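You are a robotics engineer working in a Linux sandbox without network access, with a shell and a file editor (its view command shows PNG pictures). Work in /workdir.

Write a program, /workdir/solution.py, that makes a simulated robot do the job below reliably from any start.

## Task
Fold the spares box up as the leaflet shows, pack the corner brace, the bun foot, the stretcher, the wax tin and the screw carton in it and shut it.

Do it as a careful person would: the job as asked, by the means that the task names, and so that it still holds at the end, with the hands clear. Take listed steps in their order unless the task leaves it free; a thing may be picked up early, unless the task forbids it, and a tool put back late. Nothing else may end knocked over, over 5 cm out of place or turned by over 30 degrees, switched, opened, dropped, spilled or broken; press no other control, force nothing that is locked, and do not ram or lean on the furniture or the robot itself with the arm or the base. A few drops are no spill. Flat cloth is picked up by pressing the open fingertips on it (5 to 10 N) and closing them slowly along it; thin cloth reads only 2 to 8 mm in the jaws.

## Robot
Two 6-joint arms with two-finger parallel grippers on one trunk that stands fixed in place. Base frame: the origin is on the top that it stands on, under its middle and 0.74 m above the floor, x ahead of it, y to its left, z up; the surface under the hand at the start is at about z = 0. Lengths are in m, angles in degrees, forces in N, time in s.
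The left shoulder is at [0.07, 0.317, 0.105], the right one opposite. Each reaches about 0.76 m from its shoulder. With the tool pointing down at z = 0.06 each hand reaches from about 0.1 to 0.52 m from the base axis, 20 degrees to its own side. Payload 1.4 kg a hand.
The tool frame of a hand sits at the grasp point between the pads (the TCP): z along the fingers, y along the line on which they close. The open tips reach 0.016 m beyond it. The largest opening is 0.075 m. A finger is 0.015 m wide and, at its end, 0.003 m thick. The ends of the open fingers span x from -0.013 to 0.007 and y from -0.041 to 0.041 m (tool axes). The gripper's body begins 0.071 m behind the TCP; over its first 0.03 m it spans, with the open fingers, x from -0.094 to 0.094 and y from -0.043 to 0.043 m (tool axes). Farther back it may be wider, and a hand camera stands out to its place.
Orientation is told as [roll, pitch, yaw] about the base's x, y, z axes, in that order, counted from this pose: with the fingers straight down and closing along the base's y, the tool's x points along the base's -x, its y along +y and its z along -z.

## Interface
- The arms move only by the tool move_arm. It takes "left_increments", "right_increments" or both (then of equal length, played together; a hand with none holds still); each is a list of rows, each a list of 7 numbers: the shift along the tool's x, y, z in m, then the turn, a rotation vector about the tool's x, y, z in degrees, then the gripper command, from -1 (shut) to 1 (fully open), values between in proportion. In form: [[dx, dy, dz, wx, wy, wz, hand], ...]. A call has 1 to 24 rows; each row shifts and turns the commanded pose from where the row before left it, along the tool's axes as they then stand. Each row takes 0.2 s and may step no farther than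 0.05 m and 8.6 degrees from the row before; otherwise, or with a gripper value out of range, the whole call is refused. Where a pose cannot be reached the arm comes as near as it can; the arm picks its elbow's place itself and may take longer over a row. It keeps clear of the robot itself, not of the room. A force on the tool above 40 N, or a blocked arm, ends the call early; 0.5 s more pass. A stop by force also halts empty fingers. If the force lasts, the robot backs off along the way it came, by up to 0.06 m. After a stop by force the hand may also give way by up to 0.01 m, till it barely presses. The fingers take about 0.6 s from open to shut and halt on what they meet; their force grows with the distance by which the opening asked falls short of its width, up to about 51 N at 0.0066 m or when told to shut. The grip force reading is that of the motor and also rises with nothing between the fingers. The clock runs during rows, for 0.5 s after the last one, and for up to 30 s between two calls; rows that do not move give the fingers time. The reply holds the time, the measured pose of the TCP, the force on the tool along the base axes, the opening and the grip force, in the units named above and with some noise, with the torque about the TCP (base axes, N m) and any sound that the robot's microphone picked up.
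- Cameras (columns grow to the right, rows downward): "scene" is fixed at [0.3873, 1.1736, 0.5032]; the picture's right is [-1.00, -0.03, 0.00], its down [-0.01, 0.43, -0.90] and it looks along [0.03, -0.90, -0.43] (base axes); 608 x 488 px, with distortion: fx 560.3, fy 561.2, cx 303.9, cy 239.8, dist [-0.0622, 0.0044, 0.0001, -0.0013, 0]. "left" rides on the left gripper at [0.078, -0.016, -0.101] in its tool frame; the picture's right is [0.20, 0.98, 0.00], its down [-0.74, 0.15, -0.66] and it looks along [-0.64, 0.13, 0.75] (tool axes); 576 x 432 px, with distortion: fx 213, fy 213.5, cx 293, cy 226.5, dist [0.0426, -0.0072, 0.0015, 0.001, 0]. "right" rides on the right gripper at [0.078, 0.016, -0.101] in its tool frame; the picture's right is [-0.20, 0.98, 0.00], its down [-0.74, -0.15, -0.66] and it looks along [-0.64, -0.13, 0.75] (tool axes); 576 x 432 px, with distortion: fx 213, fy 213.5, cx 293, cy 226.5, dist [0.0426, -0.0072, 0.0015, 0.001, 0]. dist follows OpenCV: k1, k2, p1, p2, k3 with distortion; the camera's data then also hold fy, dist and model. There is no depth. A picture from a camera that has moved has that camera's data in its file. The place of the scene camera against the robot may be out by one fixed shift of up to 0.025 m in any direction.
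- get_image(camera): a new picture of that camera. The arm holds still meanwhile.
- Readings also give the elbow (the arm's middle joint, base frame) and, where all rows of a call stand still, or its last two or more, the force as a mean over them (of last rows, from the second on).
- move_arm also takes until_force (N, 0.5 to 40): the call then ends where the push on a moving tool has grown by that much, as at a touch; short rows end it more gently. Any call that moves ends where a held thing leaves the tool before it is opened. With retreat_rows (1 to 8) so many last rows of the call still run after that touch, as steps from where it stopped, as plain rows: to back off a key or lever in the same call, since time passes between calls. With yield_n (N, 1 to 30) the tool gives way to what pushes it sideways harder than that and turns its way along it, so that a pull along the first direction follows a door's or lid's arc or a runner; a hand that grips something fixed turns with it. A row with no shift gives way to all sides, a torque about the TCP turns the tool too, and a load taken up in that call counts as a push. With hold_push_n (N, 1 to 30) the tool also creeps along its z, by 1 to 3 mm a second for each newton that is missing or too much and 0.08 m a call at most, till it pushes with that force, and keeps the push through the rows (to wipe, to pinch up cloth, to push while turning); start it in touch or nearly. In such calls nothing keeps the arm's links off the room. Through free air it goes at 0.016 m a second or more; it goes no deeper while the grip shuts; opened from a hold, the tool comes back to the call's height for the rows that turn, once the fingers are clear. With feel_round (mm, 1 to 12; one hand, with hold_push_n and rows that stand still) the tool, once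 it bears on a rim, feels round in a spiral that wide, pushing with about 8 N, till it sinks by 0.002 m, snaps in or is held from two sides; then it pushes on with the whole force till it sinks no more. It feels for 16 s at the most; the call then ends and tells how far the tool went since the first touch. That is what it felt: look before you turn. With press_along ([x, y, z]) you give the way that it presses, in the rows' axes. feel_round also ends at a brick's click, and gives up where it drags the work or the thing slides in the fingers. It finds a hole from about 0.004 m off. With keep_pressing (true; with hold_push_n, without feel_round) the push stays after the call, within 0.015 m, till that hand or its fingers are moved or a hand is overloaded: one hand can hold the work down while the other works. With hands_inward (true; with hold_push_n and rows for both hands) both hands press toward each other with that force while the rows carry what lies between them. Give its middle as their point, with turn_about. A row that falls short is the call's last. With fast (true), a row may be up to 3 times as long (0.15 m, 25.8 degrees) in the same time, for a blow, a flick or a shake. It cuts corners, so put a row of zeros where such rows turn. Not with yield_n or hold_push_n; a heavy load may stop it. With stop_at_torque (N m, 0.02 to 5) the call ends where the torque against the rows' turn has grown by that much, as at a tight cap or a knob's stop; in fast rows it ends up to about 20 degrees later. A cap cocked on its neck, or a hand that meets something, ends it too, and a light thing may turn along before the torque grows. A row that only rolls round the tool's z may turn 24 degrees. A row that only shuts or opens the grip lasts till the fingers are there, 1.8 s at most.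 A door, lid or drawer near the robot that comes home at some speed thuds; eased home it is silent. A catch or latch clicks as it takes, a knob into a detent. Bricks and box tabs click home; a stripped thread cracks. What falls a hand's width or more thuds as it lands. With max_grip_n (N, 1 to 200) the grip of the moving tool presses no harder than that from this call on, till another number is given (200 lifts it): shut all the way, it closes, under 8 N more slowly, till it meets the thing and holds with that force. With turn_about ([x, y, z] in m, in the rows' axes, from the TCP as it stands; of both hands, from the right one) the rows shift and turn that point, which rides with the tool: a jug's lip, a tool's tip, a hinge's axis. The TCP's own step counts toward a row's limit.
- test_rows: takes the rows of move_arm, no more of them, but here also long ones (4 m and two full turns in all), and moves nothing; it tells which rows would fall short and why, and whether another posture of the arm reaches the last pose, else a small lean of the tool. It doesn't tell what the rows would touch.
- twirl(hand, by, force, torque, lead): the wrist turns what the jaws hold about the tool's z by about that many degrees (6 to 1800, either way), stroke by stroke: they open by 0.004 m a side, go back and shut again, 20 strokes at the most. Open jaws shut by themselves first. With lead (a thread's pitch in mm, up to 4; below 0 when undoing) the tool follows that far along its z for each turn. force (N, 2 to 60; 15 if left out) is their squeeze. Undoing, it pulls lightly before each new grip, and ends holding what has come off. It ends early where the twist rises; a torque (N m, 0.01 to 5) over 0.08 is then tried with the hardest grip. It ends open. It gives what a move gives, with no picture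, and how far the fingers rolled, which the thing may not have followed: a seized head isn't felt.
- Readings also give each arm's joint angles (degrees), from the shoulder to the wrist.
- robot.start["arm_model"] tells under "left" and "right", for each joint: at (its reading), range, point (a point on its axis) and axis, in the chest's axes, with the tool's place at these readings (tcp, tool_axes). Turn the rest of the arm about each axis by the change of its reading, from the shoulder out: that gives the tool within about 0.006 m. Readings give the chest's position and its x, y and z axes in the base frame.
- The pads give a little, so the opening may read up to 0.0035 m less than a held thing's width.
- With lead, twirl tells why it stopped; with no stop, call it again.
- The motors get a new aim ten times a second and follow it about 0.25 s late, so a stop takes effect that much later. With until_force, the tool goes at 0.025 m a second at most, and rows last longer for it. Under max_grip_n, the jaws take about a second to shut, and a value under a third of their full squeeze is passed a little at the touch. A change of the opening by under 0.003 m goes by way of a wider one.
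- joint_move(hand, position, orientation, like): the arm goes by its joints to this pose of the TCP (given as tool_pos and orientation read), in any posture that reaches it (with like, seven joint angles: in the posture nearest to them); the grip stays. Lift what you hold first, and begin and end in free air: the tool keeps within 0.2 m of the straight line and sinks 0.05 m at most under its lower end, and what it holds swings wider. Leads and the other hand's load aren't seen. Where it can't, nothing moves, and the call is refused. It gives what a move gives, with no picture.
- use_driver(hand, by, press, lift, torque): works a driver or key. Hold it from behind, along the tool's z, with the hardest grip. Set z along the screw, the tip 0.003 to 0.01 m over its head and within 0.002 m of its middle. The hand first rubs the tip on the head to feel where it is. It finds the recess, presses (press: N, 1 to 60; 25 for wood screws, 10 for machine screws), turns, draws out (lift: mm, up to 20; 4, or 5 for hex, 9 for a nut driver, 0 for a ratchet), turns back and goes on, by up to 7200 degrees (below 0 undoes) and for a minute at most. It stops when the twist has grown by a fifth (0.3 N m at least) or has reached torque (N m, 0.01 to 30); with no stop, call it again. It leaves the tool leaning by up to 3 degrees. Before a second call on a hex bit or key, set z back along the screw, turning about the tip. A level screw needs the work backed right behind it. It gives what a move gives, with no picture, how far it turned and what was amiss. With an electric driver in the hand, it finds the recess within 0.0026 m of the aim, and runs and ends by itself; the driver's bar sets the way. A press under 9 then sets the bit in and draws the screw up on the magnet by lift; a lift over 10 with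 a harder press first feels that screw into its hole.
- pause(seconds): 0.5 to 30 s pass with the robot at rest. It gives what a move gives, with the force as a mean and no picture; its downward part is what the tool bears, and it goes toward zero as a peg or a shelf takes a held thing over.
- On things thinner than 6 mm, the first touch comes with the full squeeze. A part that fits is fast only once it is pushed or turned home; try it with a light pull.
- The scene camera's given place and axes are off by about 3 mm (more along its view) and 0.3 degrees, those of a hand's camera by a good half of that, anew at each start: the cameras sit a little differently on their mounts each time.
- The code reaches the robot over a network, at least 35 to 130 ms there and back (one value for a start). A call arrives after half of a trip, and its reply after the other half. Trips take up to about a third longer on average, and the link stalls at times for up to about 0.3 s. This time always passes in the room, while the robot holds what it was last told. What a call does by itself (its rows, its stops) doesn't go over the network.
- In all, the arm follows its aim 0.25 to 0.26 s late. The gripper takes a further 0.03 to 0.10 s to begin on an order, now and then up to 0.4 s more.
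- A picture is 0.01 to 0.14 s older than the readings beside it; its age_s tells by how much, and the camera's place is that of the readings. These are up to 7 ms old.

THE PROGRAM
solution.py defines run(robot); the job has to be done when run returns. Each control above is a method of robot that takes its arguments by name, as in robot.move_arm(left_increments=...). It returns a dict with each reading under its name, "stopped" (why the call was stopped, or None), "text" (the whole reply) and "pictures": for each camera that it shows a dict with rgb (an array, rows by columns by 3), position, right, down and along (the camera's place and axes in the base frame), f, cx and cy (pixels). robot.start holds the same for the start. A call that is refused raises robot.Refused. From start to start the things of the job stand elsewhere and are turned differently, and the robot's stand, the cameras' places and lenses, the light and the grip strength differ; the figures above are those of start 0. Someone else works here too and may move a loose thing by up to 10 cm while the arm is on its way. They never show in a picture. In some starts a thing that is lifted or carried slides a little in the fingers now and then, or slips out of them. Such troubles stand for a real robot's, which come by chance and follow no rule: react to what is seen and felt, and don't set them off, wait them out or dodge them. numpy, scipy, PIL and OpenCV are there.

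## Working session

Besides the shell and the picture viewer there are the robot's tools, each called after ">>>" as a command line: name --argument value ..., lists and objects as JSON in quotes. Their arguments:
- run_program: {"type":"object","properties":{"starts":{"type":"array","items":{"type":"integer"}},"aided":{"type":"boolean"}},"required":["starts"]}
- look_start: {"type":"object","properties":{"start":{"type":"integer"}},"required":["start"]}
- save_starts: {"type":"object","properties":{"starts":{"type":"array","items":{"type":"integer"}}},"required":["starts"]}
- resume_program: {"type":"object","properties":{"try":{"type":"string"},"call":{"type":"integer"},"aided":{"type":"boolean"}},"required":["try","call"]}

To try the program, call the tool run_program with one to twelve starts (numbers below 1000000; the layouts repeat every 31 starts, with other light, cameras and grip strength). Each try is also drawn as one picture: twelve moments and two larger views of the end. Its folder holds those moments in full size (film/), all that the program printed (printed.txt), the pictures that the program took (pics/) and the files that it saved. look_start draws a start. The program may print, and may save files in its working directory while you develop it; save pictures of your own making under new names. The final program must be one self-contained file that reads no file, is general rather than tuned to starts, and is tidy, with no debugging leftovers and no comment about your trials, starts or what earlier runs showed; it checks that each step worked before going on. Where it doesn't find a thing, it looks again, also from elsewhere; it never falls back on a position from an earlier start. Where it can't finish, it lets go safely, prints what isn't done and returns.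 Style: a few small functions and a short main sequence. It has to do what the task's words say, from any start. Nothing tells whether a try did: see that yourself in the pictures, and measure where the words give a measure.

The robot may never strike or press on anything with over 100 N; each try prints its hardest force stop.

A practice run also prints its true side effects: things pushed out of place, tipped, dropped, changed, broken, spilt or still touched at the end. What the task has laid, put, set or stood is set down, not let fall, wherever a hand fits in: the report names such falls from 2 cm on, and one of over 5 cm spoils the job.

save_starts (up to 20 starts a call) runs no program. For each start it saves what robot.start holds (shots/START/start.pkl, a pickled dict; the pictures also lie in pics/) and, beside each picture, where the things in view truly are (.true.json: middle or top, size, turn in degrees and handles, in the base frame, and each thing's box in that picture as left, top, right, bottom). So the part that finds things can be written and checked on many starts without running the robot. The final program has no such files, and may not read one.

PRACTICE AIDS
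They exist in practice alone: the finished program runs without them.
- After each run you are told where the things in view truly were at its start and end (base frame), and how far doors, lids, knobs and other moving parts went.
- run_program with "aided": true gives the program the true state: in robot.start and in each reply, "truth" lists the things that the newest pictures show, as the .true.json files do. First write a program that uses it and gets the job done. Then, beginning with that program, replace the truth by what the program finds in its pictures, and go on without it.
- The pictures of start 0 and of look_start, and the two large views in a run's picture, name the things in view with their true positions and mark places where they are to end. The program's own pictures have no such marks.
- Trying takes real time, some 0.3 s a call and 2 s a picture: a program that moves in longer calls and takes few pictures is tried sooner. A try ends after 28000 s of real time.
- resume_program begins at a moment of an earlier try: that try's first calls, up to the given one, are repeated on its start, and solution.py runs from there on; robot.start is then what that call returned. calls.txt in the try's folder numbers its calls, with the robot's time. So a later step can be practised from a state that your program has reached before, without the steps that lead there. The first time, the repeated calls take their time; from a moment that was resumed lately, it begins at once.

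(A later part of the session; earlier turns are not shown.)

>>> run_program --starts '[19,20,21,23,27,28,29,35,13,15,53,55]' --aided true

```text
start 19: the program ran to its end; ended at 1317 s after 527 calls; force stops 0; side effects: none; picture: runs/101_start19/film.png
truly, at the start (base frame, m): spares box middle [0.369, 0.358, 0.002], turned 125.0 degrees; corner brace middle [0.439, 0.61, 0.016], turned 141.0 degrees; spares box inside top [0.367, 0.357, 0.003], turned 125.0 degrees; bun foot middle [0.627, 0.382, 0.014], turned -153.0 degrees; stretcher middle [0.604, 0.623, 0.011], turned -160.0 degrees; wax tin middle [0.213, -0.214, 0.011], turned -5.0 degrees; screw carton middle [0.297, -0.156, 0.013], turned -67.0 degrees; spares box right back ear middle [0.207, 0.399, 0.002], turned to 0.0 degrees (shut 90.0, open 0.0); spares box right side middle [0.296, 0.462, 0.002], turned to 0.0 degrees (shut 90.0, open 0.0); spares box right lid wing middle [0.124, 0.329, 0.002], turned to 0.0 degrees (shut 90.0, open 0.0); tape measure middle [0.198, -0.071, 0.019], turned -49.0 degrees; spares box right front ear middle [0.387, 0.525, 0.002], turned to -0.0 degrees (shut 90.0, open 0.0); spares box back wall middle [0.279, 0.295, 0.002], turned to -0.0 degrees (shut 90.0, open 0.0); spares box lid middle [0.193, 0.235, 0.002], turned to 0.0 degrees (shut 90.0, open 0.0); spares box front wall middle [0.459, 0.42, 0.002], turned to -0.0 degrees (shut 90.0, open 0.0); spares box wall top middle [0.483, 0.437, 0.002], turned to -0.0 degrees (shut 90.0, open 0.0)
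truly, at the end (base frame, m): spares box middle [0.379, 0.31, 0.002], turned 144.0 degrees; spares box right lid wing middle [0.299, 0.363, 0.029], turned to 93.6 degrees (shut 90.0, open 0.0); spares box right side middle [0.296, 0.369, 0.027], turned to 89.5 degrees (shut 90.0, open 0.0); spares box lid middle [0.376, 0.306, 0.049], turned to 92.2 degrees (shut 90.0, open 0.0); spares box right back ear middle [0.272, 0.287, 0.027], turned to 90.1 degrees (shut 90.0, open 0.0); spares box back wall middle [0.33, 0.241, 0.027], turned to 90.5 degrees (shut 90.0, open 0.0); spares box wall top middle [0.426, 0.375, 0.053], turned to 82.2 degrees (shut 90.0, open 0.0); spares box inner wall middle [0.424, 0.372, 0.028], turned to 97.0 degrees (shut 90.0, open 0.0); spares box front wall middle [0.428, 0.378, 0.027], turned to 89.5 degrees (shut 90.0, open 0.0); spares box left lid wing middle [0.457, 0.251, 0.029], turned to 87.9 degrees (shut 90.0, open 0.0); spares box left side middle [0.461, 0.25, 0.027], turned to 89.5 degrees (shut 90.0, open 0.0); tape measure middle [0.198, -0.071, 0.019], turned -49.0 degrees; leaflet middle [0.55, 0.078, 0.133], turned -140.0 degrees
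truly, parts that move: spares box right back ear turns from 90 (shut) to 0 (open) degrees: 0 at the start, -17 to 166.4 on the way, 90.1 at the end; spares box right side turns from 90 (shut) to 0 (open) degrees: 0 at the start, 0 to 142.4 on the way, 89.5 at the end; spares box right lid wing turns from 90 (shut) to 0 (open) degrees: 0 at the start, 0 to 163.7 on the way, 93.6 at the end; spares box right front ear turns from 90 (shut) to 0 (open) degrees: -0 at the start, -17 to 136.5 on the way, 89.6 at the end; spares box back wall turns from 90 (shut) to 0 (open) degrees: -0 at the start, -2.5 to 90.5 on the way, 90.5 at the end; spares box lid turns from 90 (shut) to 0 (open) degrees: 0 at the start, -0.5 to 92.2 on the way, 92.2 at the end; spares box front wall turns from 90 (shut) to 0 (open) degrees: -0 at the start, -0.4 to 90.8 on the way, 89.5 at the end; spares box wall top turns from 90 (shut) to 0 (open) degrees: -0 at the start, -1.6 to 88.5 on the way, 82.2 at the end
|0@0 |1@62 (15,12,180) LS=84 |2@94 CARRY[272. 203.   3.]->[268. 207.   2.] |3@103 (35,22,0) RS=82 |4@137 ((30,-245,125,25),25,(-90,0)) LFE=79 |5@153 ((30,-245,125,25),0,(90,0)) RFE=78/None |6@164 ((50,-262,100,35),0,(-90,0)) LBE=91 |7@180 ((30,-245,125,25),25,(90,12)) RBE=91 |8@196 (0,12,0) IW=49 |9@229 ((30,-245,125,25),) !254 ['heard: click, click']
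FW=88 |10@259 pick CB:l s0 l12 w36 |11@277 pick BF:l s0 l0 w51 |12@295 pick STR:l s0 l0 w19 |13@314 pick WT:r s0 l0 w50 pick WT:l s0 l0 w51 |14@354 pick SC:r s0 l0 w40 pick SC:l s0 l0 w40 |15@392 CARRY[265. 426.  -1.]->[267. 422.  -2.] |16@401 (35,0,180) LW=64 |17@426 (15,12,0) RW=93 |18@457 (-35,12,180) FLA=98 |19@495 CARRY[272. 212.   4.]->[274. 215.   5.] |20@504 (90,50) BW=94/90.5 LID=87/92.2 DONE 527 1316.8 cpu118

start 20: the program ran to its end; ended at 1284 s after 533 calls; force stops 1, the hardest at 40 N; side effects: none; picture: runs/101_start20/film.png
truly, at the start (base frame, m): spares box middle [0.287, 0.362, 0.002], turned 149.0 degrees; corner brace middle [0.55, 0.49, 0.016], turned 155.0 degrees; spares box inside top [0.286, 0.361, 0.003], turned 149.0 degrees; bun foot middle [0.669, 0.422, 0.014], turned 97.0 degrees; stretcher middle [0.454, 0.655, 0.011], turned -153.0 degrees; wax tin middle [0.372, -0.193, 0.011], turned -161.0 degrees; screw carton middle [0.356, -0.075, 0.013], turned 23.0 degrees; spares box right front ear middle [0.234, 0.522, 0.002], turned to -0.0 degrees (shut 90.0, open 0.0); spares box right side middle [0.178, 0.428, 0.002], turned to 0.0 degrees (shut 90.0, open 0.0); spares box front wall middle [0.343, 0.457, 0.002], turned to -0.0 degrees (shut 90.0, open 0.0); spares box wall top middle [0.358, 0.482, 0.002], turned to -0.0 degrees (shut 90.0, open 0.0); spares box right back ear middle [0.122, 0.334, 0.002], turned to 0.0 degrees (shut 90.0, open 0.0); tape measure middle [0.198, -0.071, 0.019], turned -49.0 degrees; spares box inner wall middle [0.372, 0.506, 0.002], turned to -0.0 degrees (shut 90.0, open 0.0); spares box back wall middle [0.231, 0.268, 0.002], turned to -0.0 degrees (shut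 90.0, open 0.0); spares box right lid wing middle [0.075, 0.235, 0.002], turned to 0.0 degrees (shut 90.0, open 0.0)
truly, at the end (base frame, m): spares box middle [0.382, 0.306, 0.002], turned 144.0 degrees; spares box right lid wing middle [0.303, 0.359, 0.029], turned to 96.1 degrees (shut 90.0, open 0.0); spares box right side middle [0.299, 0.365, 0.027], turned to 89.5 degrees (shut 90.0, open 0.0); spares box lid middle [0.379, 0.302, 0.049], turned to 92.2 degrees (shut 90.0, open 0.0); spares box right back ear middle [0.275, 0.283, 0.027], turned to 90.6 degrees (shut 90.0, open 0.0); spares box back wall middle [0.333, 0.238, 0.027], turned to 90.5 degrees (shut 90.0, open 0.0); spares box wall top middle [0.429, 0.372, 0.053], turned to 84.5 degrees (shut 90.0, open 0.0); spares box inner wall middle [0.427, 0.368, 0.028], turned to 94.7 degrees (shut 90.0, open 0.0); spares box front wall middle [0.431, 0.374, 0.027], turned to 89.5 degrees (shut 90.0, open 0.0); spares box left lid wing middle [0.46, 0.247, 0.029], turned to 87.9 degrees (shut 90.0, open 0.0); spares box left side middle [0.464, 0.246, 0.027], turned to 89.5 degrees (shut 90.0, open 0.0); tape measure middle [0.198, -0.071, 0.019], turned -49.0 degrees; leaflet middle [0.585, 0.117, 0.133], turned -130.0 degrees
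truly, parts that move: spares box right front ear turns from 90 (shut) to 0 (open) degrees: -0 at the start, -13.7 to 136.5 on the way, 89.6 at the end; spares box right side turns from 90 (shut) to 0 (open) degrees: 0 at the start, 0 to 141.2 on the way, 89.5 at the end; spares box front wall turns from 90 (shut) to 0 (open) degrees: -0 at the start, -1.8 to 91 on the way, 89.5 at the end; spares box wall top turns from 90 (shut) to 0 (open) degrees: -0 at the start, -3.4 to 90 on the way, 84.5 at the end; spares box right back ear turns from 90 (shut) to 0 (open) degrees: 0 at the start, -13.7 to 167.5 on the way, 90.6 at the end; spares box inner wall turns from 90 (shut) to 0 (open) degrees: -0 at the start, -0.1 to 126.8 on the way, 94.7 at the end; spares box back wall turns from 90 (shut) to 0 (open) degrees: -0 at the start, -2.7 to 90.5 on the way, 90.5 at the end; spares box right lid wing turns from 90 (shut) to 0 (open) degrees: 0 at the start, 0 to 167.8 on the way, 96.1 at the end
|0@0 |1@63 (15,0,180) LS=83 |2@99 CARRY[269. 207.   2.]->[264. 206.   2.] |3@108 (35,12,0) RS=82 |4@138 ((30,-245,125,25),25,(-90,0)) LFE=81 |5@154 ((30,-245,125,25),0,(90,0)) RFE=79 |6@165 ((50,-262,100,35),0,(-90,0)) LBE=91 |7@181 ((50,-262,100,35),25,(90,0)) RBE=93 |8@192 (0,12,0) IW=53 |9@228 ((30,-245,125,25),) !255 ['heard: click, click']
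FW=88 |10@260 pick CB:l s0 l0 w36 |11@279 pick BF:l s0 l0 w50 |12@298 pick STR:l s0 l0 w19 |13@316 pick WT:r s0 l0 w50 pick WT:l s0 l0 w50 |14@354 pick SC:r s0 l0 w40 pick SC:l s0 l0 w40 |15@392 CARRY[265. 426.  -1.]->[269. 423.  -2.] |16@401 (35,0,180) LW=66 |17@432 (15,12,0) RW=92/96.3 |18@467 (-35,22,180) FLA=99 |19@501 CARRY[272. 212.   4.]->[274. 215.   5.] |20@510 (90,25) BW=94/90.5 LID=86/92.2 DONE 533 1283.8 cpu120

start 21: the program ran to its end; ended at 1432 s after 583 calls; force stops 0; side effects: none; picture: runs/101_start21/film.png
truly, at the start (base frame, m): spares box middle [0.264, 0.258, 0.002], turned 133.0 degrees; corner brace middle [0.451, 0.529, 0.016], turned -137.0 degrees; spares box inside top [0.263, 0.256, 0.003], turned 133.0 degrees; bun foot middle [0.519, 0.364, 0.014], turned -153.0 degrees; stretcher middle [0.639, 0.396, 0.011], turned -38.0 degrees; wax tin middle [0.268, -0.306, 0.011], turned 73.0 degrees; screw carton middle [0.243, -0.132, 0.013], turned -133.0 degrees; spares box right front ear middle [0.258, 0.426, 0.002], turned to -0.0 degrees (shut 90.0, open 0.0); tape measure middle [0.128, -0.141, 0.019], turned -49.0 degrees; spares box right side middle [0.178, 0.351, 0.002], turned to 0.0 degrees (shut 90.0, open 0.0); spares box inner wall middle [0.386, 0.371, 0.002], turned to -0.0 degrees (shut 90.0, open 0.0); spares box left lid wing middle [0.185, 0.024, 0.002], turned to 0.0 degrees (shut 90.0, open 0.0); spares box wall top middle [0.366, 0.352, 0.002], turned to -0.0 degrees (shut 90.0, open 0.0); spares box front wall middle [0.345, 0.332, 0.002], turned to -0.0 degrees (shut 90.0, open 0.0); spares box right back ear middle [0.098, 0.276, 0.002], turned to 0.0 degrees (shut 90.0,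 open 0.0); spares box left back ear middle [0.271, 0.09, 0.002], turned to 0.0 degrees (shut 90.0, open 0.0)
truly, at the end (base frame, m): spares box middle [0.387, 0.304, 0.002], turned 145.0 degrees; spares box right lid wing middle [0.307, 0.358, 0.029], turned to 90.9 degrees (shut 90.0, open 0.0); spares box right side middle [0.305, 0.363, 0.027], turned to 89.5 degrees (shut 90.0, open 0.0); spares box right back ear middle [0.281, 0.281, 0.027], turned to 90.4 degrees (shut 90.0, open 0.0); spares box lid middle [0.385, 0.3, 0.049], turned to 92.1 degrees (shut 90.0, open 0.0); spares box back wall middle [0.339, 0.236, 0.027], turned to 90.5 degrees (shut 90.0, open 0.0); spares box wall top middle [0.434, 0.37, 0.053], turned to 81.2 degrees (shut 90.0, open 0.0); spares box inner wall middle [0.432, 0.367, 0.029], turned to 97.9 degrees (shut 90.0, open 0.0); spares box front wall middle [0.436, 0.373, 0.027], turned to 89.5 degrees (shut 90.0, open 0.0); spares box left lid wing middle [0.466, 0.246, 0.029], turned to 87.9 degrees (shut 90.0, open 0.0); spares box left side middle [0.47, 0.245, 0.027], turned to 89.5 degrees (shut 90.0, open 0.0); leaflet middle [0.507, 0.072, 0.133], turned -133.0 degrees
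truly, parts that move: spares box right front ear turns from 90 (shut) to 0 (open) degrees: -0 at the start, -14.9 to 137 on the way, 89.6 at the end; spares box right side turns from 90 (shut) to 0 (open) degrees: 0 at the start, 0 to 141.8 on the way, 89.5 at the end; spares box inner wall turns from 90 (shut) to 0 (open) degrees: -0 at the start, -0 to 122.5 on the way, 97.9 at the end; spares box left lid wing turns from 90 (shut) to 0 (open) degrees: 0 at the start, 0 to 111.7 on the way, 87.9 at the end; spares box wall top turns from 90 (shut) to 0 (open) degrees: -0 at the start, -1.8 to 88 on the way, 81.2 at the end; spares box front wall turns from 90 (shut) to 0 (open) degrees: -0 at the start, -0.3 to 90.7 on the way, 89.5 at the end; spares box right back ear turns from 90 (shut) to 0 (open) degrees: 0 at the start, -14.9 to 167.3 on the way, 90.4 at the end; spares box left back ear turns from 90 (shut) to 0 (open) degrees: 0 at the start, -21 to 160.7 on the way, 90 at the end
|0@0 |1@64 (-15,0,180) LS=84 |2@103 pick CB:l s0 l0 w36 pick BF:l s0 l0 w51 CARRY[271. 197.   3.]->[268. 195.   3.] |3@148 (35,22,0) RS=82 |4@183 ((30,-245,125,25),25,(-90,10)) LFE=80/77.7 |5@199 ((30,-245,125,25),0,(90,0)) RFE=80 |6@210 ((50,-262,100,35),0,(-90,0)) LBE=89 |7@226 ((50,-262,135,35),25,(90,0)) RBE=91 |8@242 (0,12,0) IW=50 |9@274 ((30,-245,125,25),) !299 ['heard: click, click']
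FW=87 |10@304 pick CB:l s0 l12 w36 |11@324 <bun foot 330 err[-5. -8.] 0 s0.70 t0> pick BF:l s0 l0 w51 |12@343 pick STR:l s0 l0 w19 |13@361 pick WT:r s0 l-12 w51 |14@385 pick SC:r s0 l0 w40 pick SC:l s0 l0 w40 |15@422 CARRY[265. 426.  -1.]->[268. 422.  -2.] |16@431 (0,0,180) LW=23/15.2 Trying again: the left wing stands at only 23 degrees.
(-15,0,180) LW=63 |17@482 (15,12,0) RW=91 |18@516 (-35,12,180) FLA=98 |19@550 CARRY[272. 212.   4.]->[271. 215.   5.] |20@559 (90,25) BW=89 LID=89/92.1 DONE 583 1431.9 cpu115

start 23: the program ran to its end; ended at 1388 s after 559 calls; force stops 0; side effects: none; picture: runs/101_start23/film.png
truly, at the start (base frame, m): spares box middle [0.352, 0.296, 0.002], turned 102.0 degrees; corner brace middle [0.404, 0.62, 0.016], turned -112.0 degrees; spares box inside top [0.351, 0.296, 0.003], turned 102.0 degrees; bun foot middle [0.684, 0.34, 0.014], turned -65.0 degrees; stretcher middle [0.69, 0.533, 0.011], turned 146.0 degrees; wax tin middle [0.138, -0.152, 0.011], turned -59.0 degrees; screw carton middle [0.316, -0.126, 0.013], turned -87.0 degrees; spares box right back ear middle [0.219, 0.398, 0.002], turned to 0.0 degrees (shut 90.0, open 0.0); tape measure middle [0.198, -0.071, 0.019], turned -49.0 degrees; spares box right side middle [0.326, 0.421, 0.002], turned to 0.0 degrees (shut 90.0, open 0.0); spares box right lid wing middle [0.116, 0.366, 0.002], turned to 0.0 degrees (shut 90.0, open 0.0); spares box right front ear middle [0.434, 0.443, 0.002], turned to -0.0 degrees (shut 90.0, open 0.0); spares box back wall middle [0.245, 0.274, 0.002], turned to -0.0 degrees (shut 90.0, open 0.0); spares box lid middle [0.143, 0.252, 0.002], turned to 0.0 degrees (shut 90.0, open 0.0); leaflet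 middle [0.553, 0.065, 0.133], turned -131.0 degrees; spares box front wall middle [0.46, 0.319, 0.002], turned to -0.0 degrees (shut 90.0, open 0.0)
truly, at the end (base frame, m): spares box right lid wing middle [0.3, 0.361, 0.029], turned to 93.4 degrees (shut 90.0, open 0.0); spares box right side middle [0.297, 0.366, 0.027], turned to 89.5 degrees (shut 90.0, open 0.0); spares box right back ear middle [0.274, 0.284, 0.027], turned to 90.5 degrees (shut 90.0, open 0.0); spares box lid middle [0.378, 0.304, 0.049], turned to 92.2 degrees (shut 90.0, open 0.0); spares box back wall middle [0.332, 0.239, 0.027], turned to 90.5 degrees (shut 90.0, open 0.0); spares box wall top middle [0.427, 0.374, 0.053], turned to 82.9 degrees (shut 90.0, open 0.0); spares box inner wall middle [0.425, 0.371, 0.028], turned to 96.2 degrees (shut 90.0, open 0.0); spares box front wall middle [0.429, 0.377, 0.027], turned to 89.5 degrees (shut 90.0, open 0.0); spares box left lid wing middle [0.459, 0.25, 0.029], turned to 87.9 degrees (shut 90.0, open 0.0); spares box left side middle [0.464, 0.249, 0.027], turned to 89.5 degrees (shut 90.0, open 0.0); tape measure middle [0.198, -0.071, 0.019], turned -49.0 degrees; leaflet middle [0.553, 0.065, 0.133], turned -131.0 degrees
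truly, parts that move: spares box right back ear turns from 90 (shut) to 0 (open) degrees: 0 at the start, -13.8 to 166.3 on the way, 90.5 at the end; spares box right side turns from 90 (shut) to 0 (open) degrees: 0 at the start, 0 to 141.3 on the way, 89.5 at the end; spares box right lid wing turns from 90 (shut) to 0 (open) degrees: 0 at the start, 0 to 163.3 on the way, 93.4 at the end; spares box right front ear turns from 90 (shut) to 0 (open) degrees: -0 at the start, -13.8 to 136.1 on the way, 89.6 at the end; spares box back wall turns from 90 (shut) to 0 (open) degrees: -0 at the start, -4.8 to 90.5 on the way, 90.5 at the end; spares box lid turns from 90 (shut) to 0 (open) degrees: 0 at the start, -0.6 to 92.2 on the way, 92.2 at the end; spares box front wall turns from 90 (shut) to 0 (open) degrees: -0 at the start, -0.7 to 91 on the way, 89.5 at the end; spares box wall top turns from 90 (shut) to 0 (open) degrees: -0 at the start, -2.1 to 88.2 on the way, 82.9 at the end
|0@0 |1@64 (15,22,180) LS=84 |2@101 CARRY[269. 207.   2.]->[267. 209.   1.] |3@110 (35,22,0) RS=82 |4@145 ((30,-245,125,25),25,(-90,10)) LFE=80 |5@161 ((30,-245,125,25),0,(90,0)) RFE=78 |6@172 ((50,-262,100,35),0,(-90,0)) LBE=91 |7@188 ((30,-245,125,25),25,(90,12)) RBE=91 |8@204 (0,12,0) IW=51 |9@241 ((30,-245,125,25),) !271 ['heard: click, click']
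FW=89 |10@276 pick CB:l s0 l12 w36 |11@295 pick BF:l s0 l0 w50 |12@313 pick STR:l s0 l12 w20 pick STR:l s0 l0 w19 |13@349 pick WT:r s0 l12 w50 |14@374 pick SC:r s0 l0 w40 pick SC:l s0 l0 w40 |15@412 CARRY[265. 426.  -1.]->[269. 422.  -2.] |16@421 (0,0,180) LW=65 |17@451 (15,12,0) RW=93 |18@481 (-35,12,180) FLA=72 Trying again: the flap stands at only 72 degrees.
(-35,22,180) FLA=98 |19@526 CARRY[272. 212.   4.]->[273. 217.   5.] |20@535 (90,25) BW=90 LID=88/92.2 DONE 559 1387.7 cpu123

start 27: the program ran to its end; ended at 1376 s after 561 calls; force stops 0; side effects: none; picture: runs/101_start27/film.png
truly, at the start (base frame, m): spares box middle [0.318, 0.328, 0.002], turned 117.0 degrees; corner brace middle [0.466, 0.549, 0.016], turned 138.0 degrees; spares box inside top [0.316, 0.327, 0.003], turned 117.0 degrees; bun foot middle [0.537, 0.641, 0.014], turned 157.0 degrees; stretcher middle [0.639, 0.526, 0.011], turned 165.0 degrees; wax tin middle [0.319, -0.112, 0.011], turned -126.0 degrees; screw carton middle [0.151, -0.177, 0.013], turned 166.0 degrees; spares box right side middle [0.261, 0.441, 0.002], turned to 0.0 degrees (shut 90.0, open 0.0); spares box right back ear middle [0.163, 0.392, 0.002], turned to 0.0 degrees (shut 90.0, open 0.0); spares box right front ear middle [0.359, 0.491, 0.002], turned to -0.0 degrees (shut 90.0, open 0.0); tape measure middle [0.198, -0.071, 0.019], turned -49.0 degrees; spares box right lid wing middle [0.071, 0.335, 0.002], turned to 0.0 degrees (shut 90.0, open 0.0); spares box back wall middle [0.22, 0.279, 0.002], turned to -0.0 degrees (shut 90.0, open 0.0); spares box front wall middle [0.416, 0.377, 0.002], turned to -0.0 degrees (shut 90.0, open 0.0); spares box lid middle [0.126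, 0.232, 0.002], turned to 0.0 degrees (shut 90.0, open 0.0); spares box wall top middle [0.442, 0.39, 0.002], turned to -0.0 degrees (shut 90.0, open 0.0)
truly, at the end (base frame, m): spares box middle [0.381, 0.307, 0.002], turned 146.0 degrees; spares box right lid wing middle [0.3, 0.359, 0.029], turned to 91.1 degrees (shut 90.0, open 0.0); spares box right side middle [0.297, 0.364, 0.027], turned to 89.5 degrees (shut 90.0, open 0.0); spares box lid middle [0.378, 0.303, 0.049], turned to 92.1 degrees (shut 90.0, open 0.0); spares box right back ear middle [0.275, 0.281, 0.027], turned to 90.9 degrees (shut 90.0, open 0.0); spares box back wall middle [0.334, 0.237, 0.027], turned to 90.5 degrees (shut 90.0, open 0.0); spares box wall top middle [0.427, 0.374, 0.053], turned to 84.3 degrees (shut 90.0, open 0.0); spares box inner wall middle [0.424, 0.37, 0.028], turned to 94.8 degrees (shut 90.0, open 0.0); spares box front wall middle [0.428, 0.376, 0.027], turned to 89.5 degrees (shut 90.0, open 0.0); spares box left lid wing middle [0.461, 0.25, 0.029], turned to 87.9 degrees (shut 90.0, open 0.0); spares box left side middle [0.465, 0.249, 0.027], turned to 89.5 degrees (shut 90.0, open 0.0); tape measure middle [0.198, -0.071, 0.019], turned -49.0 degrees; leaflet middle [0.556, 0.126, 0.133], turned -127.0 degrees
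truly, parts that move: spares box right side turns from 90 (shut) to 0 (open) degrees: 0 at the start, 0 to 140.7 on the way, 89.5 at the end; spares box right back ear turns from 90 (shut) to 0 (open) degrees: 0 at the start, -12.5 to 168.5 on the way, 90.9 at the end; spares box right front ear turns from 90 (shut) to 0 (open) degrees: -0 at the start, -12.6 to 136.3 on the way, 89.6 at the end; spares box right lid wing turns from 90 (shut) to 0 (open) degrees: 0 at the start, 0 to 159.4 on the way, 91.1 at the end; spares box back wall turns from 90 (shut) to 0 (open) degrees: -0 at the start, -3.5 to 90.5 on the way, 90.5 at the end; spares box front wall turns from 90 (shut) to 0 (open) degrees: -0 at the start, -0.8 to 91.2 on the way, 89.5 at the end; spares box lid turns from 90 (shut) to 0 (open) degrees: 0 at the start, -0.5 to 92.1 on the way, 92.1 at the end; spares box wall top turns from 90 (shut) to 0 (open) degrees: -0 at the start, -1.1 to 89 on the way, 84.3 at the end
|0@0 <screw carton 61 err[ 1. -8.] 0 s0.45 t0> |1@65 (15,12,180) LS=83 |2@104 CARRY[272. 203.   3.]->[268. 205.   3.] |3@113 (35,22,0) RS=82 |4@147 ((30,-245,125,25),25,(-90,0)) LFE=79 |5@163 ((30,-245,125,25),0,(90,0)) RFE=79/None |6@174 CARRY[267. 191.  -4.]->[270. 193.  -3.] ((50,-262,100,35),0,(-90,0)) LBE=90 |7@201 ((50,-262,100,35),25,(90,-12)) RBE=91 |8@212 (0,12,0) IW=50 |9@245 ((30,-245,125,25),) !275 ['heard: click, click']
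FW=88 |10@280 pick CB:l s0 l0 w36 |11@298 Trying again: the bun foot has moved.
<bun foot 314 err[ 4. -8.] 0 s0.62 t0> <bun foot 314 err[ 4. -8.] 0 s0.61 t0> <bun foot 319 err[ 6. -8.] 0 s0.85 t0> pick BF:l s0 l-12 w49 |12@334 <stretcher 336 err[ 3. -6.] 1 s0.68 t0> pick STR:l s0 l12 w18 |13@353 pick WT:r s0 l0 w50 pick WT:l s0 l0 w50 |14@392 pick SC:r s0 l0 w40 pick SC:l s0 l0 w40 |15@431 CARRY[265. 426.  -1.]->[270. 421.  -2.] |16@440 (35,0,180) LW=63 |17@465 (15,12,0) RW=91 |18@495 (-35,12,180) FLA=97 |19@529 CARRY[272. 212.   4.]->[272. 215.   5.] |20@538 (90,50) BW=94/90.5 LID=84/92.1 DONE 561 1375.8 cpu131

start 28: the program ran to its end; ended at 1352 s after 544 calls; force stops 0; side effects: none; picture: runs/101_start28/film.png
truly, at the start (base frame, m): spares box middle [0.358, 0.342, 0.002], turned 130.0 degrees; corner brace middle [0.389, 0.591, 0.016], turned 163.0 degrees; spares box inside top [0.357, 0.341, 0.003], turned 130.0 degrees; bun foot middle [0.627, 0.464, 0.014], turned 166.0 degrees; stretcher middle [0.544, 0.643, 0.011], turned -67.0 degrees; wax tin middle [0.16, -0.198, 0.011], turned -1.0 degrees; screw carton middle [0.411, -0.112, 0.013], turned -115.0 degrees; spares box right side middle [0.277, 0.439, 0.002], turned to 0.0 degrees (shut 90.0, open 0.0); spares box right back ear middle [0.193, 0.369, 0.002], turned to 0.0 degrees (shut 90.0, open 0.0); spares box right front ear middle [0.362, 0.51, 0.002], turned to -0.0 degrees (shut 90.0, open 0.0); tape measure middle [0.198, -0.071, 0.019], turned -49.0 degrees; spares box right lid wing middle [0.117, 0.292, 0.002], turned to 0.0 degrees (shut 90.0, open 0.0); spares box back wall middle [0.274, 0.272, 0.002], turned to -0.0 degrees (shut 90.0, open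 0.0); spares box front wall middle [0.443, 0.412, 0.002], turned to -0.0 degrees (shut 90.0, open 0.0); spares box wall top middle [0.465, 0.431, 0.002], turned to -0.0 degrees (shut 90.0, open 0.0); spares box lid middle [0.194, 0.205, 0.002], turned to 0.0 degrees (shut 90.0, open 0.0)
truly, at the end (base frame, m): spares box middle [0.367, 0.303, 0.002], turned 144.0 degrees; spares box right lid wing middle [0.287, 0.358, 0.029], turned to 91.8 degrees (shut 90.0, open 0.0); spares box right side middle [0.284, 0.363, 0.027], turned to 89.5 degrees (shut 90.0, open 0.0); spares box right back ear middle [0.26, 0.28, 0.027], turned to 90.1 degrees (shut 90.0, open 0.0); spares box lid middle [0.364, 0.299, 0.049], turned to 92.2 degrees (shut 90.0, open 0.0); spares box wall top middle [0.414, 0.369, 0.053], turned to 85.2 degrees (shut 90.0, open 0.0); spares box back wall middle [0.318, 0.235, 0.027], turned to 90.5 degrees (shut 90.0, open 0.0); spares box inner wall middle [0.412, 0.366, 0.028], turned to 93.9 degrees (shut 90.0, open 0.0); spares box front wall middle [0.416, 0.372, 0.027], turned to 89.5 degrees (shut 90.0, open 0.0); spares box left lid wing middle [0.445, 0.244, 0.029], turned to 87.9 degrees (shut 90.0, open 0.0); spares box left side middle [0.449, 0.244, 0.027], turned to 89.5 degrees (shut 90.0, open 0.0); tape measure middle [0.198, -0.071, 0.019], turned -49.0 degrees; leaflet middle [0.635, 0.135, 0.133], turned -138.0 degrees
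truly, parts that move: spares box right side turns from 90 (shut) to 0 (open) degrees: 0 at the start, 0 to 137.5 on the way, 89.5 at the end; spares box right back ear turns from 90 (shut) to 0 (open) degrees: 0 at the start, -6 to 169.6 on the way, 90.1 at the end; spares box right front ear turns from 90 (shut) to 0 (open) degrees: -0 at the start, -6 to 136.6 on the way, 89.6 at the end; spares box right lid wing turns from 90 (shut) to 0 (open) degrees: 0 at the start, 0 to 160.2 on the way, 91.8 at the end; spares box back wall turns from 90 (shut) to 0 (open) degrees: -0 at the start, -2.1 to 90.5 on the way, 90.5 at the end; spares box front wall turns from 90 (shut) to 0 (open) degrees: -0 at the start, -0.2 to 90.9 on the way, 89.5 at the end; spares box wall top turns from 90 (shut) to 0 (open) degrees: -0 at the start, -1.9 to 90.4 on the way, 85.2 at the end; spares box lid turns from 90 (shut) to 0 (open) degrees: 0 at the start, -0.4 to 92.2 on the way, 92.2 at the end
|0@0 <screw carton 64 err[ -5. -14.] 1 s0.38 t0> |1@68 (-15,12,180) LS=83 |2@101 CARRY[269. 194.   3.]->[268. 195.   2.] |3@110 (35,12,0) RS=81 |4@140 ((30,-245,125,25),25,(-90,0)) LFE=80 |5@156 ((30,-245,125,25),0,(90,0)) RFE=78/None |6@167 ((50,-262,100,35),0,(-90,0)) LBE=91 |7@183 ((50,-262,100,35),25,(90,-12)) RBE=92 |8@194 (0,12,0) IW=50 |9@221 ((30,-245,100,25),) !243 ['heard: click, click']
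FW=87 |10@251 pick CB:l s0 l0 w36 |11@269 pick BF:l s0 l0 w51 |12@288 drag@294 True <stretcher 299 err[-8. -1.] 1 s0.62 t0> pick STR:l s0 l0 w19 |13@313 pick WT:r s0 l0 w50 pick WT:l s0 l0 w51 |14@352 pick SC:r s0 l0 w40 pick SC:l s0 l0 w40 Trying again: it slipped from the fingers.
<screw carton 390 err[ -1. -13.] 0 s0.57 t0> [carton26 0.96] <screw carton 390 err[ -1. -14.] 0 s0.57 t0> [carton26 0.97] <screw carton 392 err[ -1. -14.] 1 s0.58 t0> [carton26 1.01] pick SC:l s0 l12 w43 |15@417 CARRY[265. 426.  -1.]->[269. 420.  -3.] |16@426 (35,0,180) LW=65 |17@451 (15,12,0) RW=92 |18@481 (-35,12,180) FLA=98 |19@511 CARRY[272. 212.   4.]->[271. 216.   5.] |20@520 (-90,50) BW=89 LID=89/92.2 DONE 544 1352.0 cpu135

start 29: the program ran to its end; ended at 1383 s after 561 calls; force stops 1, the hardest at 40 N; side effects: none; picture: runs/101_start29/film.png
truly, at the start (base frame, m): spares box middle [0.279, 0.344, 0.002], turned 153.0 degrees; corner brace middle [0.551, 0.531, 0.016], turned -178.0 degrees; spares box inside top [0.279, 0.343, 0.003], turned 153.0 degrees; bun foot middle [0.629, 0.448, 0.014], turned -169.0 degrees; stretcher middle [0.439, 0.617, 0.011], turned -32.0 degrees; wax tin middle [0.328, -0.114, 0.011], turned -176.0 degrees; screw carton middle [0.255, -0.192, 0.013], turned -82.0 degrees; spares box right front ear middle [0.217, 0.5, 0.002], turned to -0.0 degrees (shut 90.0, open 0.0); spares box right side middle [0.166, 0.402, 0.002], turned to 0.0 degrees (shut 90.0, open 0.0); spares box front wall middle [0.33, 0.442, 0.002], turned to -0.0 degrees (shut 90.0, open 0.0); spares box wall top middle [0.343, 0.468, 0.002], turned to -0.0 degrees (shut 90.0, open 0.0); spares box inner wall middle [0.356, 0.493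, 0.002], turned to -0.0 degrees (shut 90.0, open 0.0); tape measure middle [0.198, -0.071, 0.019], turned -49.0 degrees; spares box right back ear middle [0.117, 0.305, 0.002], turned to 0.0 degrees (shut 90.0, open 0.0); spares box back wall middle [0.229, 0.247, 0.002], turned to -0.0 degrees (shut 90.0, open 0.0); spares box left front ear middle [0.443, 0.384, 0.002], turned to -0.0 degrees (shut 90.0, open 0.0)
truly, at the end (base frame, m): spares box right lid wing middle [0.309, 0.36, 0.029], turned to 94.4 degrees (shut 90.0, open 0.0); spares box right side middle [0.305, 0.366, 0.027], turned to 89.5 degrees (shut 90.0, open 0.0); spares box right back ear middle [0.281, 0.284, 0.027], turned to 90.0 degrees (shut 90.0, open 0.0); spares box lid middle [0.385, 0.302, 0.049], turned to 92.1 degrees (shut 90.0, open 0.0); spares box back wall middle [0.338, 0.238, 0.027], turned to 90.5 degrees (shut 90.0, open 0.0); spares box wall top middle [0.435, 0.372, 0.053], turned to 84.4 degrees (shut 90.0, open 0.0); spares box inner wall middle [0.433, 0.369, 0.028], turned to 94.7 degrees (shut 90.0, open 0.0); spares box front wall middle [0.437, 0.374, 0.027], turned to 89.5 degrees (shut 90.0, open 0.0); spares box left lid wing middle [0.466, 0.247, 0.029], turned to 87.9 degrees (shut 90.0, open 0.0); spares box left side middle [0.47, 0.246, 0.027], turned to 89.5 degrees (shut 90.0, open 0.0); tape measure middle [0.198, -0.071, 0.019], turned -49.0 degrees; leaflet middle [0.578, 0.11, 0.133], turned -133.0 degrees
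truly, parts that move: spares box right front ear turns from 90 (shut) to 0 (open) degrees: -0 at the start, -18.1 to 136.6 on the way, 89.6 at the end; spares box right side turns from 90 (shut) to 0 (open) degrees: 0 at the start, 0 to 142.8 on the way, 89.5 at the end; spares box front wall turns from 90 (shut) to 0 (open) degrees: -0 at the start, -0.7 to 90.8 on the way, 89.5 at the end; spares box wall top turns from 90 (shut) to 0 (open) degrees: -0 at the start, -1.3 to 89.5 on the way, 84.4 at the end; spares box inner wall turns from 90 (shut) to 0 (open) degrees: -0 at the start, -0.1 to 122.4 on the way, 94.7 at the end; spares box right back ear turns from 90 (shut) to 0 (open) degrees: 0 at the start, -18.1 to 167.4 on the way, 90 at the end; spares box back wall turns from 90 (shut) to 0 (open) degrees: -0 at the start, -2.7 to 90.5 on the way, 90.5 at the end; spares box left front ear turns from 90 (shut) to 0 (open) degrees: -0 at the start, -22 to 137.1 on the way, 89.6 at the end
|0@0 |1@64 (-15,0,180) LS=83 |2@103 CARRY[268. 195.   3.]->[263. 194.   3.] |3@112 (35,22,0) RS=81 |4@147 ((30,-245,125,25),25,(-90,0)) LFE=79 |5@163 ((30,-245,125,25),0,(90,0)) RFE=81/77.3 |6@174 CARRY[274. 177.  -2.]->[275. 180.  -2.] ((50,-262,100,35),0,(-90,0)) LBE=91 |7@200 ((50,-262,100,35),25,(90,0)) RBE=91 |8@211 (0,12,0) IW=49 |9@243 ((30,-245,125,25),) !265 ['heard: click, click']
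FW=89 |10@273 pick CB:l s0 l0 w36 |11@291 pick BF:l s0 l0 w51 |12@310 pick STR:l s0 l0 w19 |13@328 Trying again: the wax tin has moved.
pick WT:r s0 l0 w50 pick WT:l s0 l0 w50 |14@383 pick SC:r s0 l0 w40 pick SC:l s0 l0 w40 |15@420 CARRY[265. 426.  -1.]->[269. 417.  -3.] |16@430 (35,0,180) LW=62 |17@459 (15,22,0) RW=94 |18@494 (-35,12,180) FLA=98 |19@528 CARRY[272. 212.   4.]->[273. 211.   4.] |20@537 (90,25) BW=90 LID=88/92.1 DONE 561 1383.4 cpu138

start 35: the program ran to its end; ended at 1458 s after 585 calls; force stops 2, the hardest at 40 N; side effects: none; picture: runs/101_start35/film.png
truly, at the start (base frame, m): spares box middle [0.314, 0.357, 0.002], turned 153.0 degrees; corner brace middle [0.484, 0.572, 0.016], turned 66.0 degrees; spares box inside top [0.313, 0.356, 0.003], turned 153.0 degrees; bun foot middle [0.573, 0.471, 0.014], turned -175.0 degrees; stretcher middle [0.698, 0.553, 0.011], turned 112.0 degrees; wax tin middle [0.337, -0.237, 0.011], turned 63.0 degrees; screw carton middle [0.294, -0.137, 0.013], turned -58.0 degrees; spares box right front ear middle [0.25, 0.513, 0.002], turned to -0.0 degrees (shut 90.0, open 0.0); spares box right side middle [0.2, 0.415, 0.002], turned to 0.0 degrees (shut 90.0, open 0.0); spares box front wall middle [0.363, 0.456, 0.002], turned to -0.0 degrees (shut 90.0, open 0.0); spares box right back ear middle [0.151, 0.317, 0.002], turned to 0.0 degrees (shut 90.0, open 0.0); spares box wall top middle [0.376, 0.481, 0.002], turned to -0.0 degrees (shut 90.0, open 0.0); tape measure middle [0.198, -0.071, 0.019], turned -49.0 degrees; spares box inner wall middle [0.389, 0.507, 0.002], turned to -0.0 degrees (shut 90.0, open 0.0); spares box back wall middle [0.265, 0.259, 0.002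], turned to -0.0 degrees (shut 90.0, open 0.0); spares box right lid wing middle [0.112, 0.215, 0.002], turned to 0.0 degrees (shut 90.0, open 0.0)
truly, at the end (base frame, m): spares box middle [0.38, 0.3, 0.002], turned 145.0 degrees; spares box right lid wing middle [0.3, 0.353, 0.029], turned to 92.0 degrees (shut 90.0, open 0.0); spares box right side middle [0.296, 0.358, 0.027], turned to 89.5 degrees (shut 90.0, open 0.0); spares box lid middle [0.377, 0.296, 0.049], turned to 92.1 degrees (shut 90.0, open 0.0); spares box right back ear middle [0.274, 0.276, 0.027], turned to 90.6 degrees (shut 90.0, open 0.0); spares box back wall middle [0.332, 0.231, 0.027], turned to 90.5 degrees (shut 90.0, open 0.0); spares box wall top middle [0.426, 0.366, 0.053], turned to 82.7 degrees (shut 90.0, open 0.0); spares box inner wall middle [0.424, 0.363, 0.028], turned to 96.4 degrees (shut 90.0, open 0.0); spares box front wall middle [0.428, 0.369, 0.027], turned to 89.5 degrees (shut 90.0, open 0.0); spares box left lid wing middle [0.459, 0.242, 0.029], turned to 87.9 degrees (shut 90.0, open 0.0); spares box left side middle [0.463, 0.242, 0.027], turned to 89.5 degrees (shut 90.0, open 0.0); tape measure middle [0.198, -0.071, 0.019], turned -49.0 degrees; leaflet middle [0.608, 0.131, 0.133], turned -142.0 degrees
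truly, parts that move: spares box right front ear turns from 90 (shut) to 0 (open) degrees: -0 at the start, -13.5 to 136.9 on the way, 89.6 at the end; spares box right side turns from 90 (shut) to 0 (open) degrees: 0 at the start, 0 to 141.1 on the way, 89.5 at the end; spares box front wall turns from 90 (shut) to 0 (open) degrees: -0 at the start, -0.8 to 90.8 on the way, 89.5 at the end; spares box right back ear turns from 90 (shut) to 0 (open) degrees: 0 at the start, -13.5 to 168.4 on the way, 90.6 at the end; spares box wall top turns from 90 (shut) to 0 (open) degrees: -0 at the start, -2 to 89.1 on the way, 82.7 at the end; spares box inner wall turns from 90 (shut) to 0 (open) degrees: -0 at the start, -0.1 to 122.9 on the way, 96.4 at the end; spares box back wall turns from 90 (shut) to 0 (open) degrees: -0 at the start, -4.2 to 90.5 on the way, 90.5 at the end; spares box right lid wing turns from 90 (shut) to 0 (open) degrees: 0 at the start, 0 to 161.3 on the way, 92 at the end
|0@0 |1@65 (-35,0,180) LS=83 |2@102 CARRY[273. 200.   3.]->[268. 199.   3.] |3@111 (35,22,0) Trying again: the left arm fell short (stopped in row 3 (left hand): the force on the tool passed its limit at 40 N (the readings are from after the stop)).
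RS=50 (35,12,0) RS=82 |4@162 ((30,-245,125,25),25,(-90,10)) LFE=78 |5@178 ((30,-245,125,25),0,(90,0)) RFE=81/77.6 |6@189 ((50,-262,100,35),0,(-90,0)) LBE=90 |7@205 ((50,-262,100,35),25,(90,0)) RBE=91 |8@216 (0,12,0) IW=49 |9@248 ((30,-245,125,25),) !273 ['heard: click, click']
FW=90 |10@278 pick CB:l s0 l12 w36 |11@297 Trying again: the bun foot has moved.
pick BF:l s0 l0 w51 |12@331 drag@337 True drag@345 True drag@353 True pick STR:l s0 l-12 w18 |13@373 pick WT:r s0 l0 w50 pick WT:l s0 l0 w50 |14@412 pick SC:r s0 l0 w40 pick SC:l s0 l0 w40 |15@450 CARRY[265. 426.  -1.]->[268. 418.  -2.] |16@459 (15,0,180) LW=63 |17@484 (15,12,0) RW=92 |18@518 (-35,22,180) FLA=99 |19@552 CARRY[272. 212.   4.]->[272. 207.   5.] |20@561 (90,25) BW=96/90.5 LID=84/92.1 DONE 585 1457.6 cpu139

start 13: the program ran to its end; ended at 1073 s after 402 calls; force stops 0; side effects: none; picture: runs/101_start13/film.png
truly, at the start (base frame, m): spares box middle [0.358, 0.333, 0.002], turned 104.0 degrees; corner brace middle [0.701, 0.613, 0.016], turned -2.0 degrees; spares box inside top [0.356, 0.333, 0.003], turned 104.0 degrees; bun foot middle [0.611, 0.445, 0.014], turned 37.0 degrees; stretcher middle [0.586, 0.533, 0.011], turned -140.0 degrees; wax tin middle [0.384, -0.135, 0.011], turned -42.0 degrees; screw carton middle [0.151, -0.167, 0.013], turned 23.0 degrees; spares box right back ear middle [0.221, 0.43, 0.002], turned to 0.0 degrees (shut 90.0, open 0.0); spares box right side middle [0.327, 0.456, 0.002], turned to 0.0 degrees (shut 90.0, open 0.0); tape measure middle [0.198, -0.071, 0.019], turned -49.0 degrees; spares box right lid wing middle [0.118, 0.393, 0.002], turned to 0.0 degrees (shut 90.0, open 0.0); spares box right front ear middle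 [0.434, 0.483, 0.002], turned to -0.0 degrees (shut 90.0, open 0.0); spares box back wall middle [0.251, 0.306, 0.002], turned to -0.0 degrees (shut 90.0, open 0.0); spares box lid middle [0.15, 0.281, 0.002], turned to 0.0 degrees (shut 90.0, open 0.0); spares box front wall middle [0.464, 0.36, 0.002], turned to -0.0 degrees (shut 90.0, open 0.0); spares box lid flap middle [0.053, 0.257, 0.002], turned to 0.0 degrees (shut 90.0, open 0.0)
truly, at the end (base frame, m): spares box middle [0.368, 0.291, 0.002], turned 137.0 degrees; corner brace middle [0.807, 0.511, 0.018], turned 0.0 degrees; spares box inside top [0.367, 0.289, 0.003], turned 137.0 degrees; bun foot middle [0.598, 0.441, 0.014], turned 26.0 degrees; stretcher middle [0.511, 0.557, 0.011], turned -130.0 degrees; wax tin middle [0.384, -0.135, 0.011], turned -42.0 degrees; screw carton middle [0.151, -0.167, 0.013], turned 23.0 degrees; tape measure middle [0.198, -0.071, 0.019], turned -49.0 degrees; spares box wall top middle [0.424, 0.349, 0.053], turned to 84.9 degrees (shut 90.0, open 0.0); spares box front wall middle [0.426, 0.352, 0.027], turned to 89.5 degrees (shut 90.0, open 0.0); spares box inner wall middle [0.422, 0.347, 0.028], turned to 94.3 degrees (shut 90.0, open 0.0); spares box left lid wing middle [0.303, 0.052, 0.002], turned to 0.2 degrees (shut 90.0, open 0.0); leaflet middle [0.597, 0.12, 0.133], turned -130.0 degrees; spares box left side middle [0.442, 0.221, 0.027], turned to 89.1 degrees (shut 90.0, open 0.0); spares box lid flap middle [0.152, 0.063, 0.002], turned to 0.2 degrees (shut 90.0, open 0.0); spares box lid middle [0.221, 0.135, 0.002], turned to 0.4 degrees (shut 90.0, open 0.0)
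truly, parts that move: spares box right back ear turns from 90 (shut) to 0 (open) degrees: 0 at the start, -16.8 to 165.4 on the way, 90.9 at the end; spares box right side turns from 90 (shut) to 0 (open) degrees: 0 at the start, 0 to 142.3 on the way, 89.1 at the end; spares box right lid wing turns from 90 (shut) to 0 (open) degrees: 0 at the start, 0 to 0.2 on the way, 0.2 at the end; spares box right front ear turns from 90 (shut) to 0 (open) degrees: -0 at the start, -16.8 to 136.7 on the way, 89.6 at the end; spares box back wall turns from 90 (shut) to 0 (open) degrees: -0 at the start, -3.7 to 6.2 on the way, -0.5 at the end; spares box lid turns from 90 (shut) to 0 (open) degrees: 0 at the start, -0.5 to 2.8 on the way, 0.4 at the end; spares box front wall turns from 90 (shut) to 0 (open) degrees: -0 at the start, -0.7 to 90.8 on the way, 89.5 at the end; spares box lid flap turns from 90 (shut) to 0 (open) degrees: 0 at the start, 0 to 0.2 on the way, 0.2 at the end
|0@0 |1@66 (35,-10,180) LS=83 |2@98 CARRY[272. 203.   3.]->[271. 206.   2.] |3@107 (35,22,0) RS=82 |4@137 ((30,-245,125,25),25,(-90,10)) LFE=80 |5@153 ((30,-245,125,25),0,(90,0)) RFE=78/None |6@164 ((50,-262,100,35),0,(-90,0)) LBE=91 |7@180 ((30,-245,125,25),25,(90,12)) RBE=92 |8@196 (0,12,0) IW=50 |9@228 ((30,-245,125,25),) !258 ['heard: click, click']
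FW=88 |10@263 drag@269 True <corner brace 271 err[1. 4.] 15 s0.42 t0> drag@279 True <corner brace 281 err[ 10. -16.] 174 s0.50 t0> drag@287 True <corner brace 289 err[ 2. -2.] 146 s0.65 t0> Trying again: no hand can bring the corner brace to the box.
drag@305 True drag@313 True drag@321 True <corner brace 323 err[ 0. -0.] -147 s0.59 t90> <corner brace 323 err[-1.  0.] -143 s0.58 t90> <corner brace 325 err[-0.  3.] -155 s0.54 t90> Trying again: no hand can bring the corner brace to the box.
<corner brace 333 err[-1.  2.] -155 s0.54 t90> drag@336 True <corner brace 338 err[-0.  4.] -151 s0.59 t90> <corner brace 338 err[-0.  4.] -151 s0.59 t90> <corner brace 340 err[ 0. -3.] -164 s0.54 t90> drag@344 True <corner brace 346 err[ 1. -7.] -165 s0.37 t90> <corner brace 346 err[-0.  1.] -139 s0.59 t90> <corner brace 348 err[-0.  5.] -157 s0.50 t90> <corner brace 348 err[-0.  4.] -157 s0.54 t90> <corner brace 350 err[3. 3.] -136 s0.62 t90> drag@354 True <corner brace 356 err[-1.  4.] -143 s0.63 t90> Trying again: no hand can bring the corner brace to the box.
<corner brace 368 err[-0.  4.] -161 s0.53 t90> drag@372 True <corner brace 374 err[-8. -1.] -155 s0.49 t90> <corner brace 374 err[-0.  3.] -155 s0.56 t90> <corner brace 376 err[4. 2.] -143 s0.59 t90> drag@380 True <corner brace 382 err[1. 1.] -158 s0.54 t90> <corner brace 384 err[-0.  1.] -139 s0.60 t90> drag@388 True <corner brace 390 err[2. 2.] -160 s0.50 t90> <corner brace 392 err[ 2. -1.] -145 s0.66 t90> Trying again: no hand can bring the corner brace to the box.
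drag@402 False FAILED pack the corner brace no hand can bring the corner brace to the box

start 15: the program ran to its end; ended at 1412 s after 583 calls; force stops 0; side effects: none; picture: runs/101_start15/film.png
truly, at the start (base frame, m): spares box middle [0.333, 0.366, 0.002], turned 154.0 degrees; corner brace middle [0.617, 0.5, 0.016], turned -49.0 degrees; spares box inside top [0.332, 0.364, 0.003], turned 154.0 degrees; bun foot middle [0.583, 0.408, 0.014], turned 30.0 degrees; stretcher middle [0.548, 0.682, 0.011], turned -18.0 degrees; wax tin middle [0.346, -0.122, 0.011], turned -17.0 degrees; screw carton middle [0.142, -0.221, 0.013], turned 114.0 degrees; spares box right front ear middle [0.265, 0.52, 0.002], turned to -0.0 degrees (shut 90.0, open 0.0); spares box right side middle [0.218, 0.421, 0.002], turned to 0.0 degrees (shut 90.0, open 0.0); spares box right back ear middle [0.171, 0.322, 0.002], turned to 0.0 degrees (shut 90.0, open 0.0); tape measure middle [0.198, -0.071, 0.019], turned -49.0 degrees; spares box front wall middle [0.38, 0.465, 0.002], turned to -0.0 degrees (shut 90.0, open 0.0); spares box wall top middle [0.392, 0.491, 0.002], turned to -0.0 degrees (shut 90.0, open 0.0); spares box inner wall middle [0.405, 0.517, 0.002], turned to -0.0 degrees (shut 90.0, open 0.0); spares box back wall middle [0.285, 0.267, 0.002], turned to -0.0 degrees (shut 90.0, open 0.0); spares box right lid wing middle [0.133, 0.22, 0.002], turned to 0.0 degrees (shut 90.0, open 0.0)
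truly, at the end (base frame, m): spares box middle [0.371, 0.3, 0.002], turned 144.0 degrees; spares box right lid wing middle [0.293, 0.355, 0.029], turned to 93.2 degrees (shut 90.0, open 0.0); spares box right side middle [0.289, 0.36, 0.027], turned to 89.5 degrees (shut 90.0, open 0.0); spares box lid middle [0.369, 0.296, 0.049], turned to 92.2 degrees (shut 90.0, open 0.0); spares box right back ear middle [0.265, 0.278, 0.027], turned to 90.5 degrees (shut 90.0, open 0.0); spares box back wall middle [0.322, 0.232, 0.027], turned to 90.5 degrees (shut 90.0, open 0.0); spares box wall top middle [0.419, 0.365, 0.053], turned to 83.9 degrees (shut 90.0, open 0.0); spares box inner wall middle [0.417, 0.362, 0.028], turned to 95.3 degrees (shut 90.0, open 0.0); spares box front wall middle [0.421, 0.368, 0.027], turned to 89.5 degrees (shut 90.0, open 0.0); spares box left lid wing middle [0.449, 0.241, 0.029], turned to 87.9 degrees (shut 90.0, open 0.0); spares box left side middle [0.454, 0.24, 0.027], turned to 89.5 degrees (shut 90.0, open 0.0); tape measure middle [0.198, -0.071, 0.019], turned -49.0 degrees; leaflet middle [0.563, 0.111, 0.133], turned -132.0 degrees
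truly, parts that move: spares box right front ear turns from 90 (shut) to 0 (open) degrees: -0 at the start, -19.7 to 136.6 on the way, 89.6 at the end; spares box right side turns from 90 (shut) to 0 (open) degrees: 0 at the start, 0 to 143.4 on the way, 89.5 at the end; spares box right back ear turns from 90 (shut) to 0 (open) degrees: 0 at the start, -19.7 to 168.2 on the way, 90.5 at the end; spares box front wall turns from 90 (shut) to 0 (open) degrees: -0 at the start, -0.6 to 93.7 on the way, 89.5 at the end; spares box wall top turns from 90 (shut) to 0 (open) degrees: -0 at the start, -2.4 to 89.8 on the way, 83.9 at the end; spares box inner wall turns from 90 (shut) to 0 (open) degrees: -0 at the start, -0 to 122.1 on the way, 95.3 at the end; spares box back wall turns from 90 (shut) to 0 (open) degrees: -0 at the start, -4.4 to 90.5 on the way, 90.5 at the end; spares box right lid wing turns from 90 (shut) to 0 (open) degrees: 0 at the start, 0 to 162.9 on the way, 93.2 at the end
|0@0 |1@63 (15,0,180) LS=84 |2@96 CARRY[269. 198.   1.]->[265. 198.   2.] |3@105 (35,12,0) RS=83 |4@136 ((30,-245,125,25),25,(-90,10)) LFE=79 |5@152 ((30,-245,100,25),0,(90,0)) RFE=79/None |6@168 ((50,-262,100,35),0,(-90,0)) LBE=90 |7@184 ((50,-262,100,35),25,(90,0)) RBE=92 |8@195 (0,12,0) IW=50 |9@227 ((30,-245,125,25),) Trying again: the inner wall didn't roll in.
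FW=47 IW=52/56.5 ((30,-245,100,25),) !278 ['heard: click, click']
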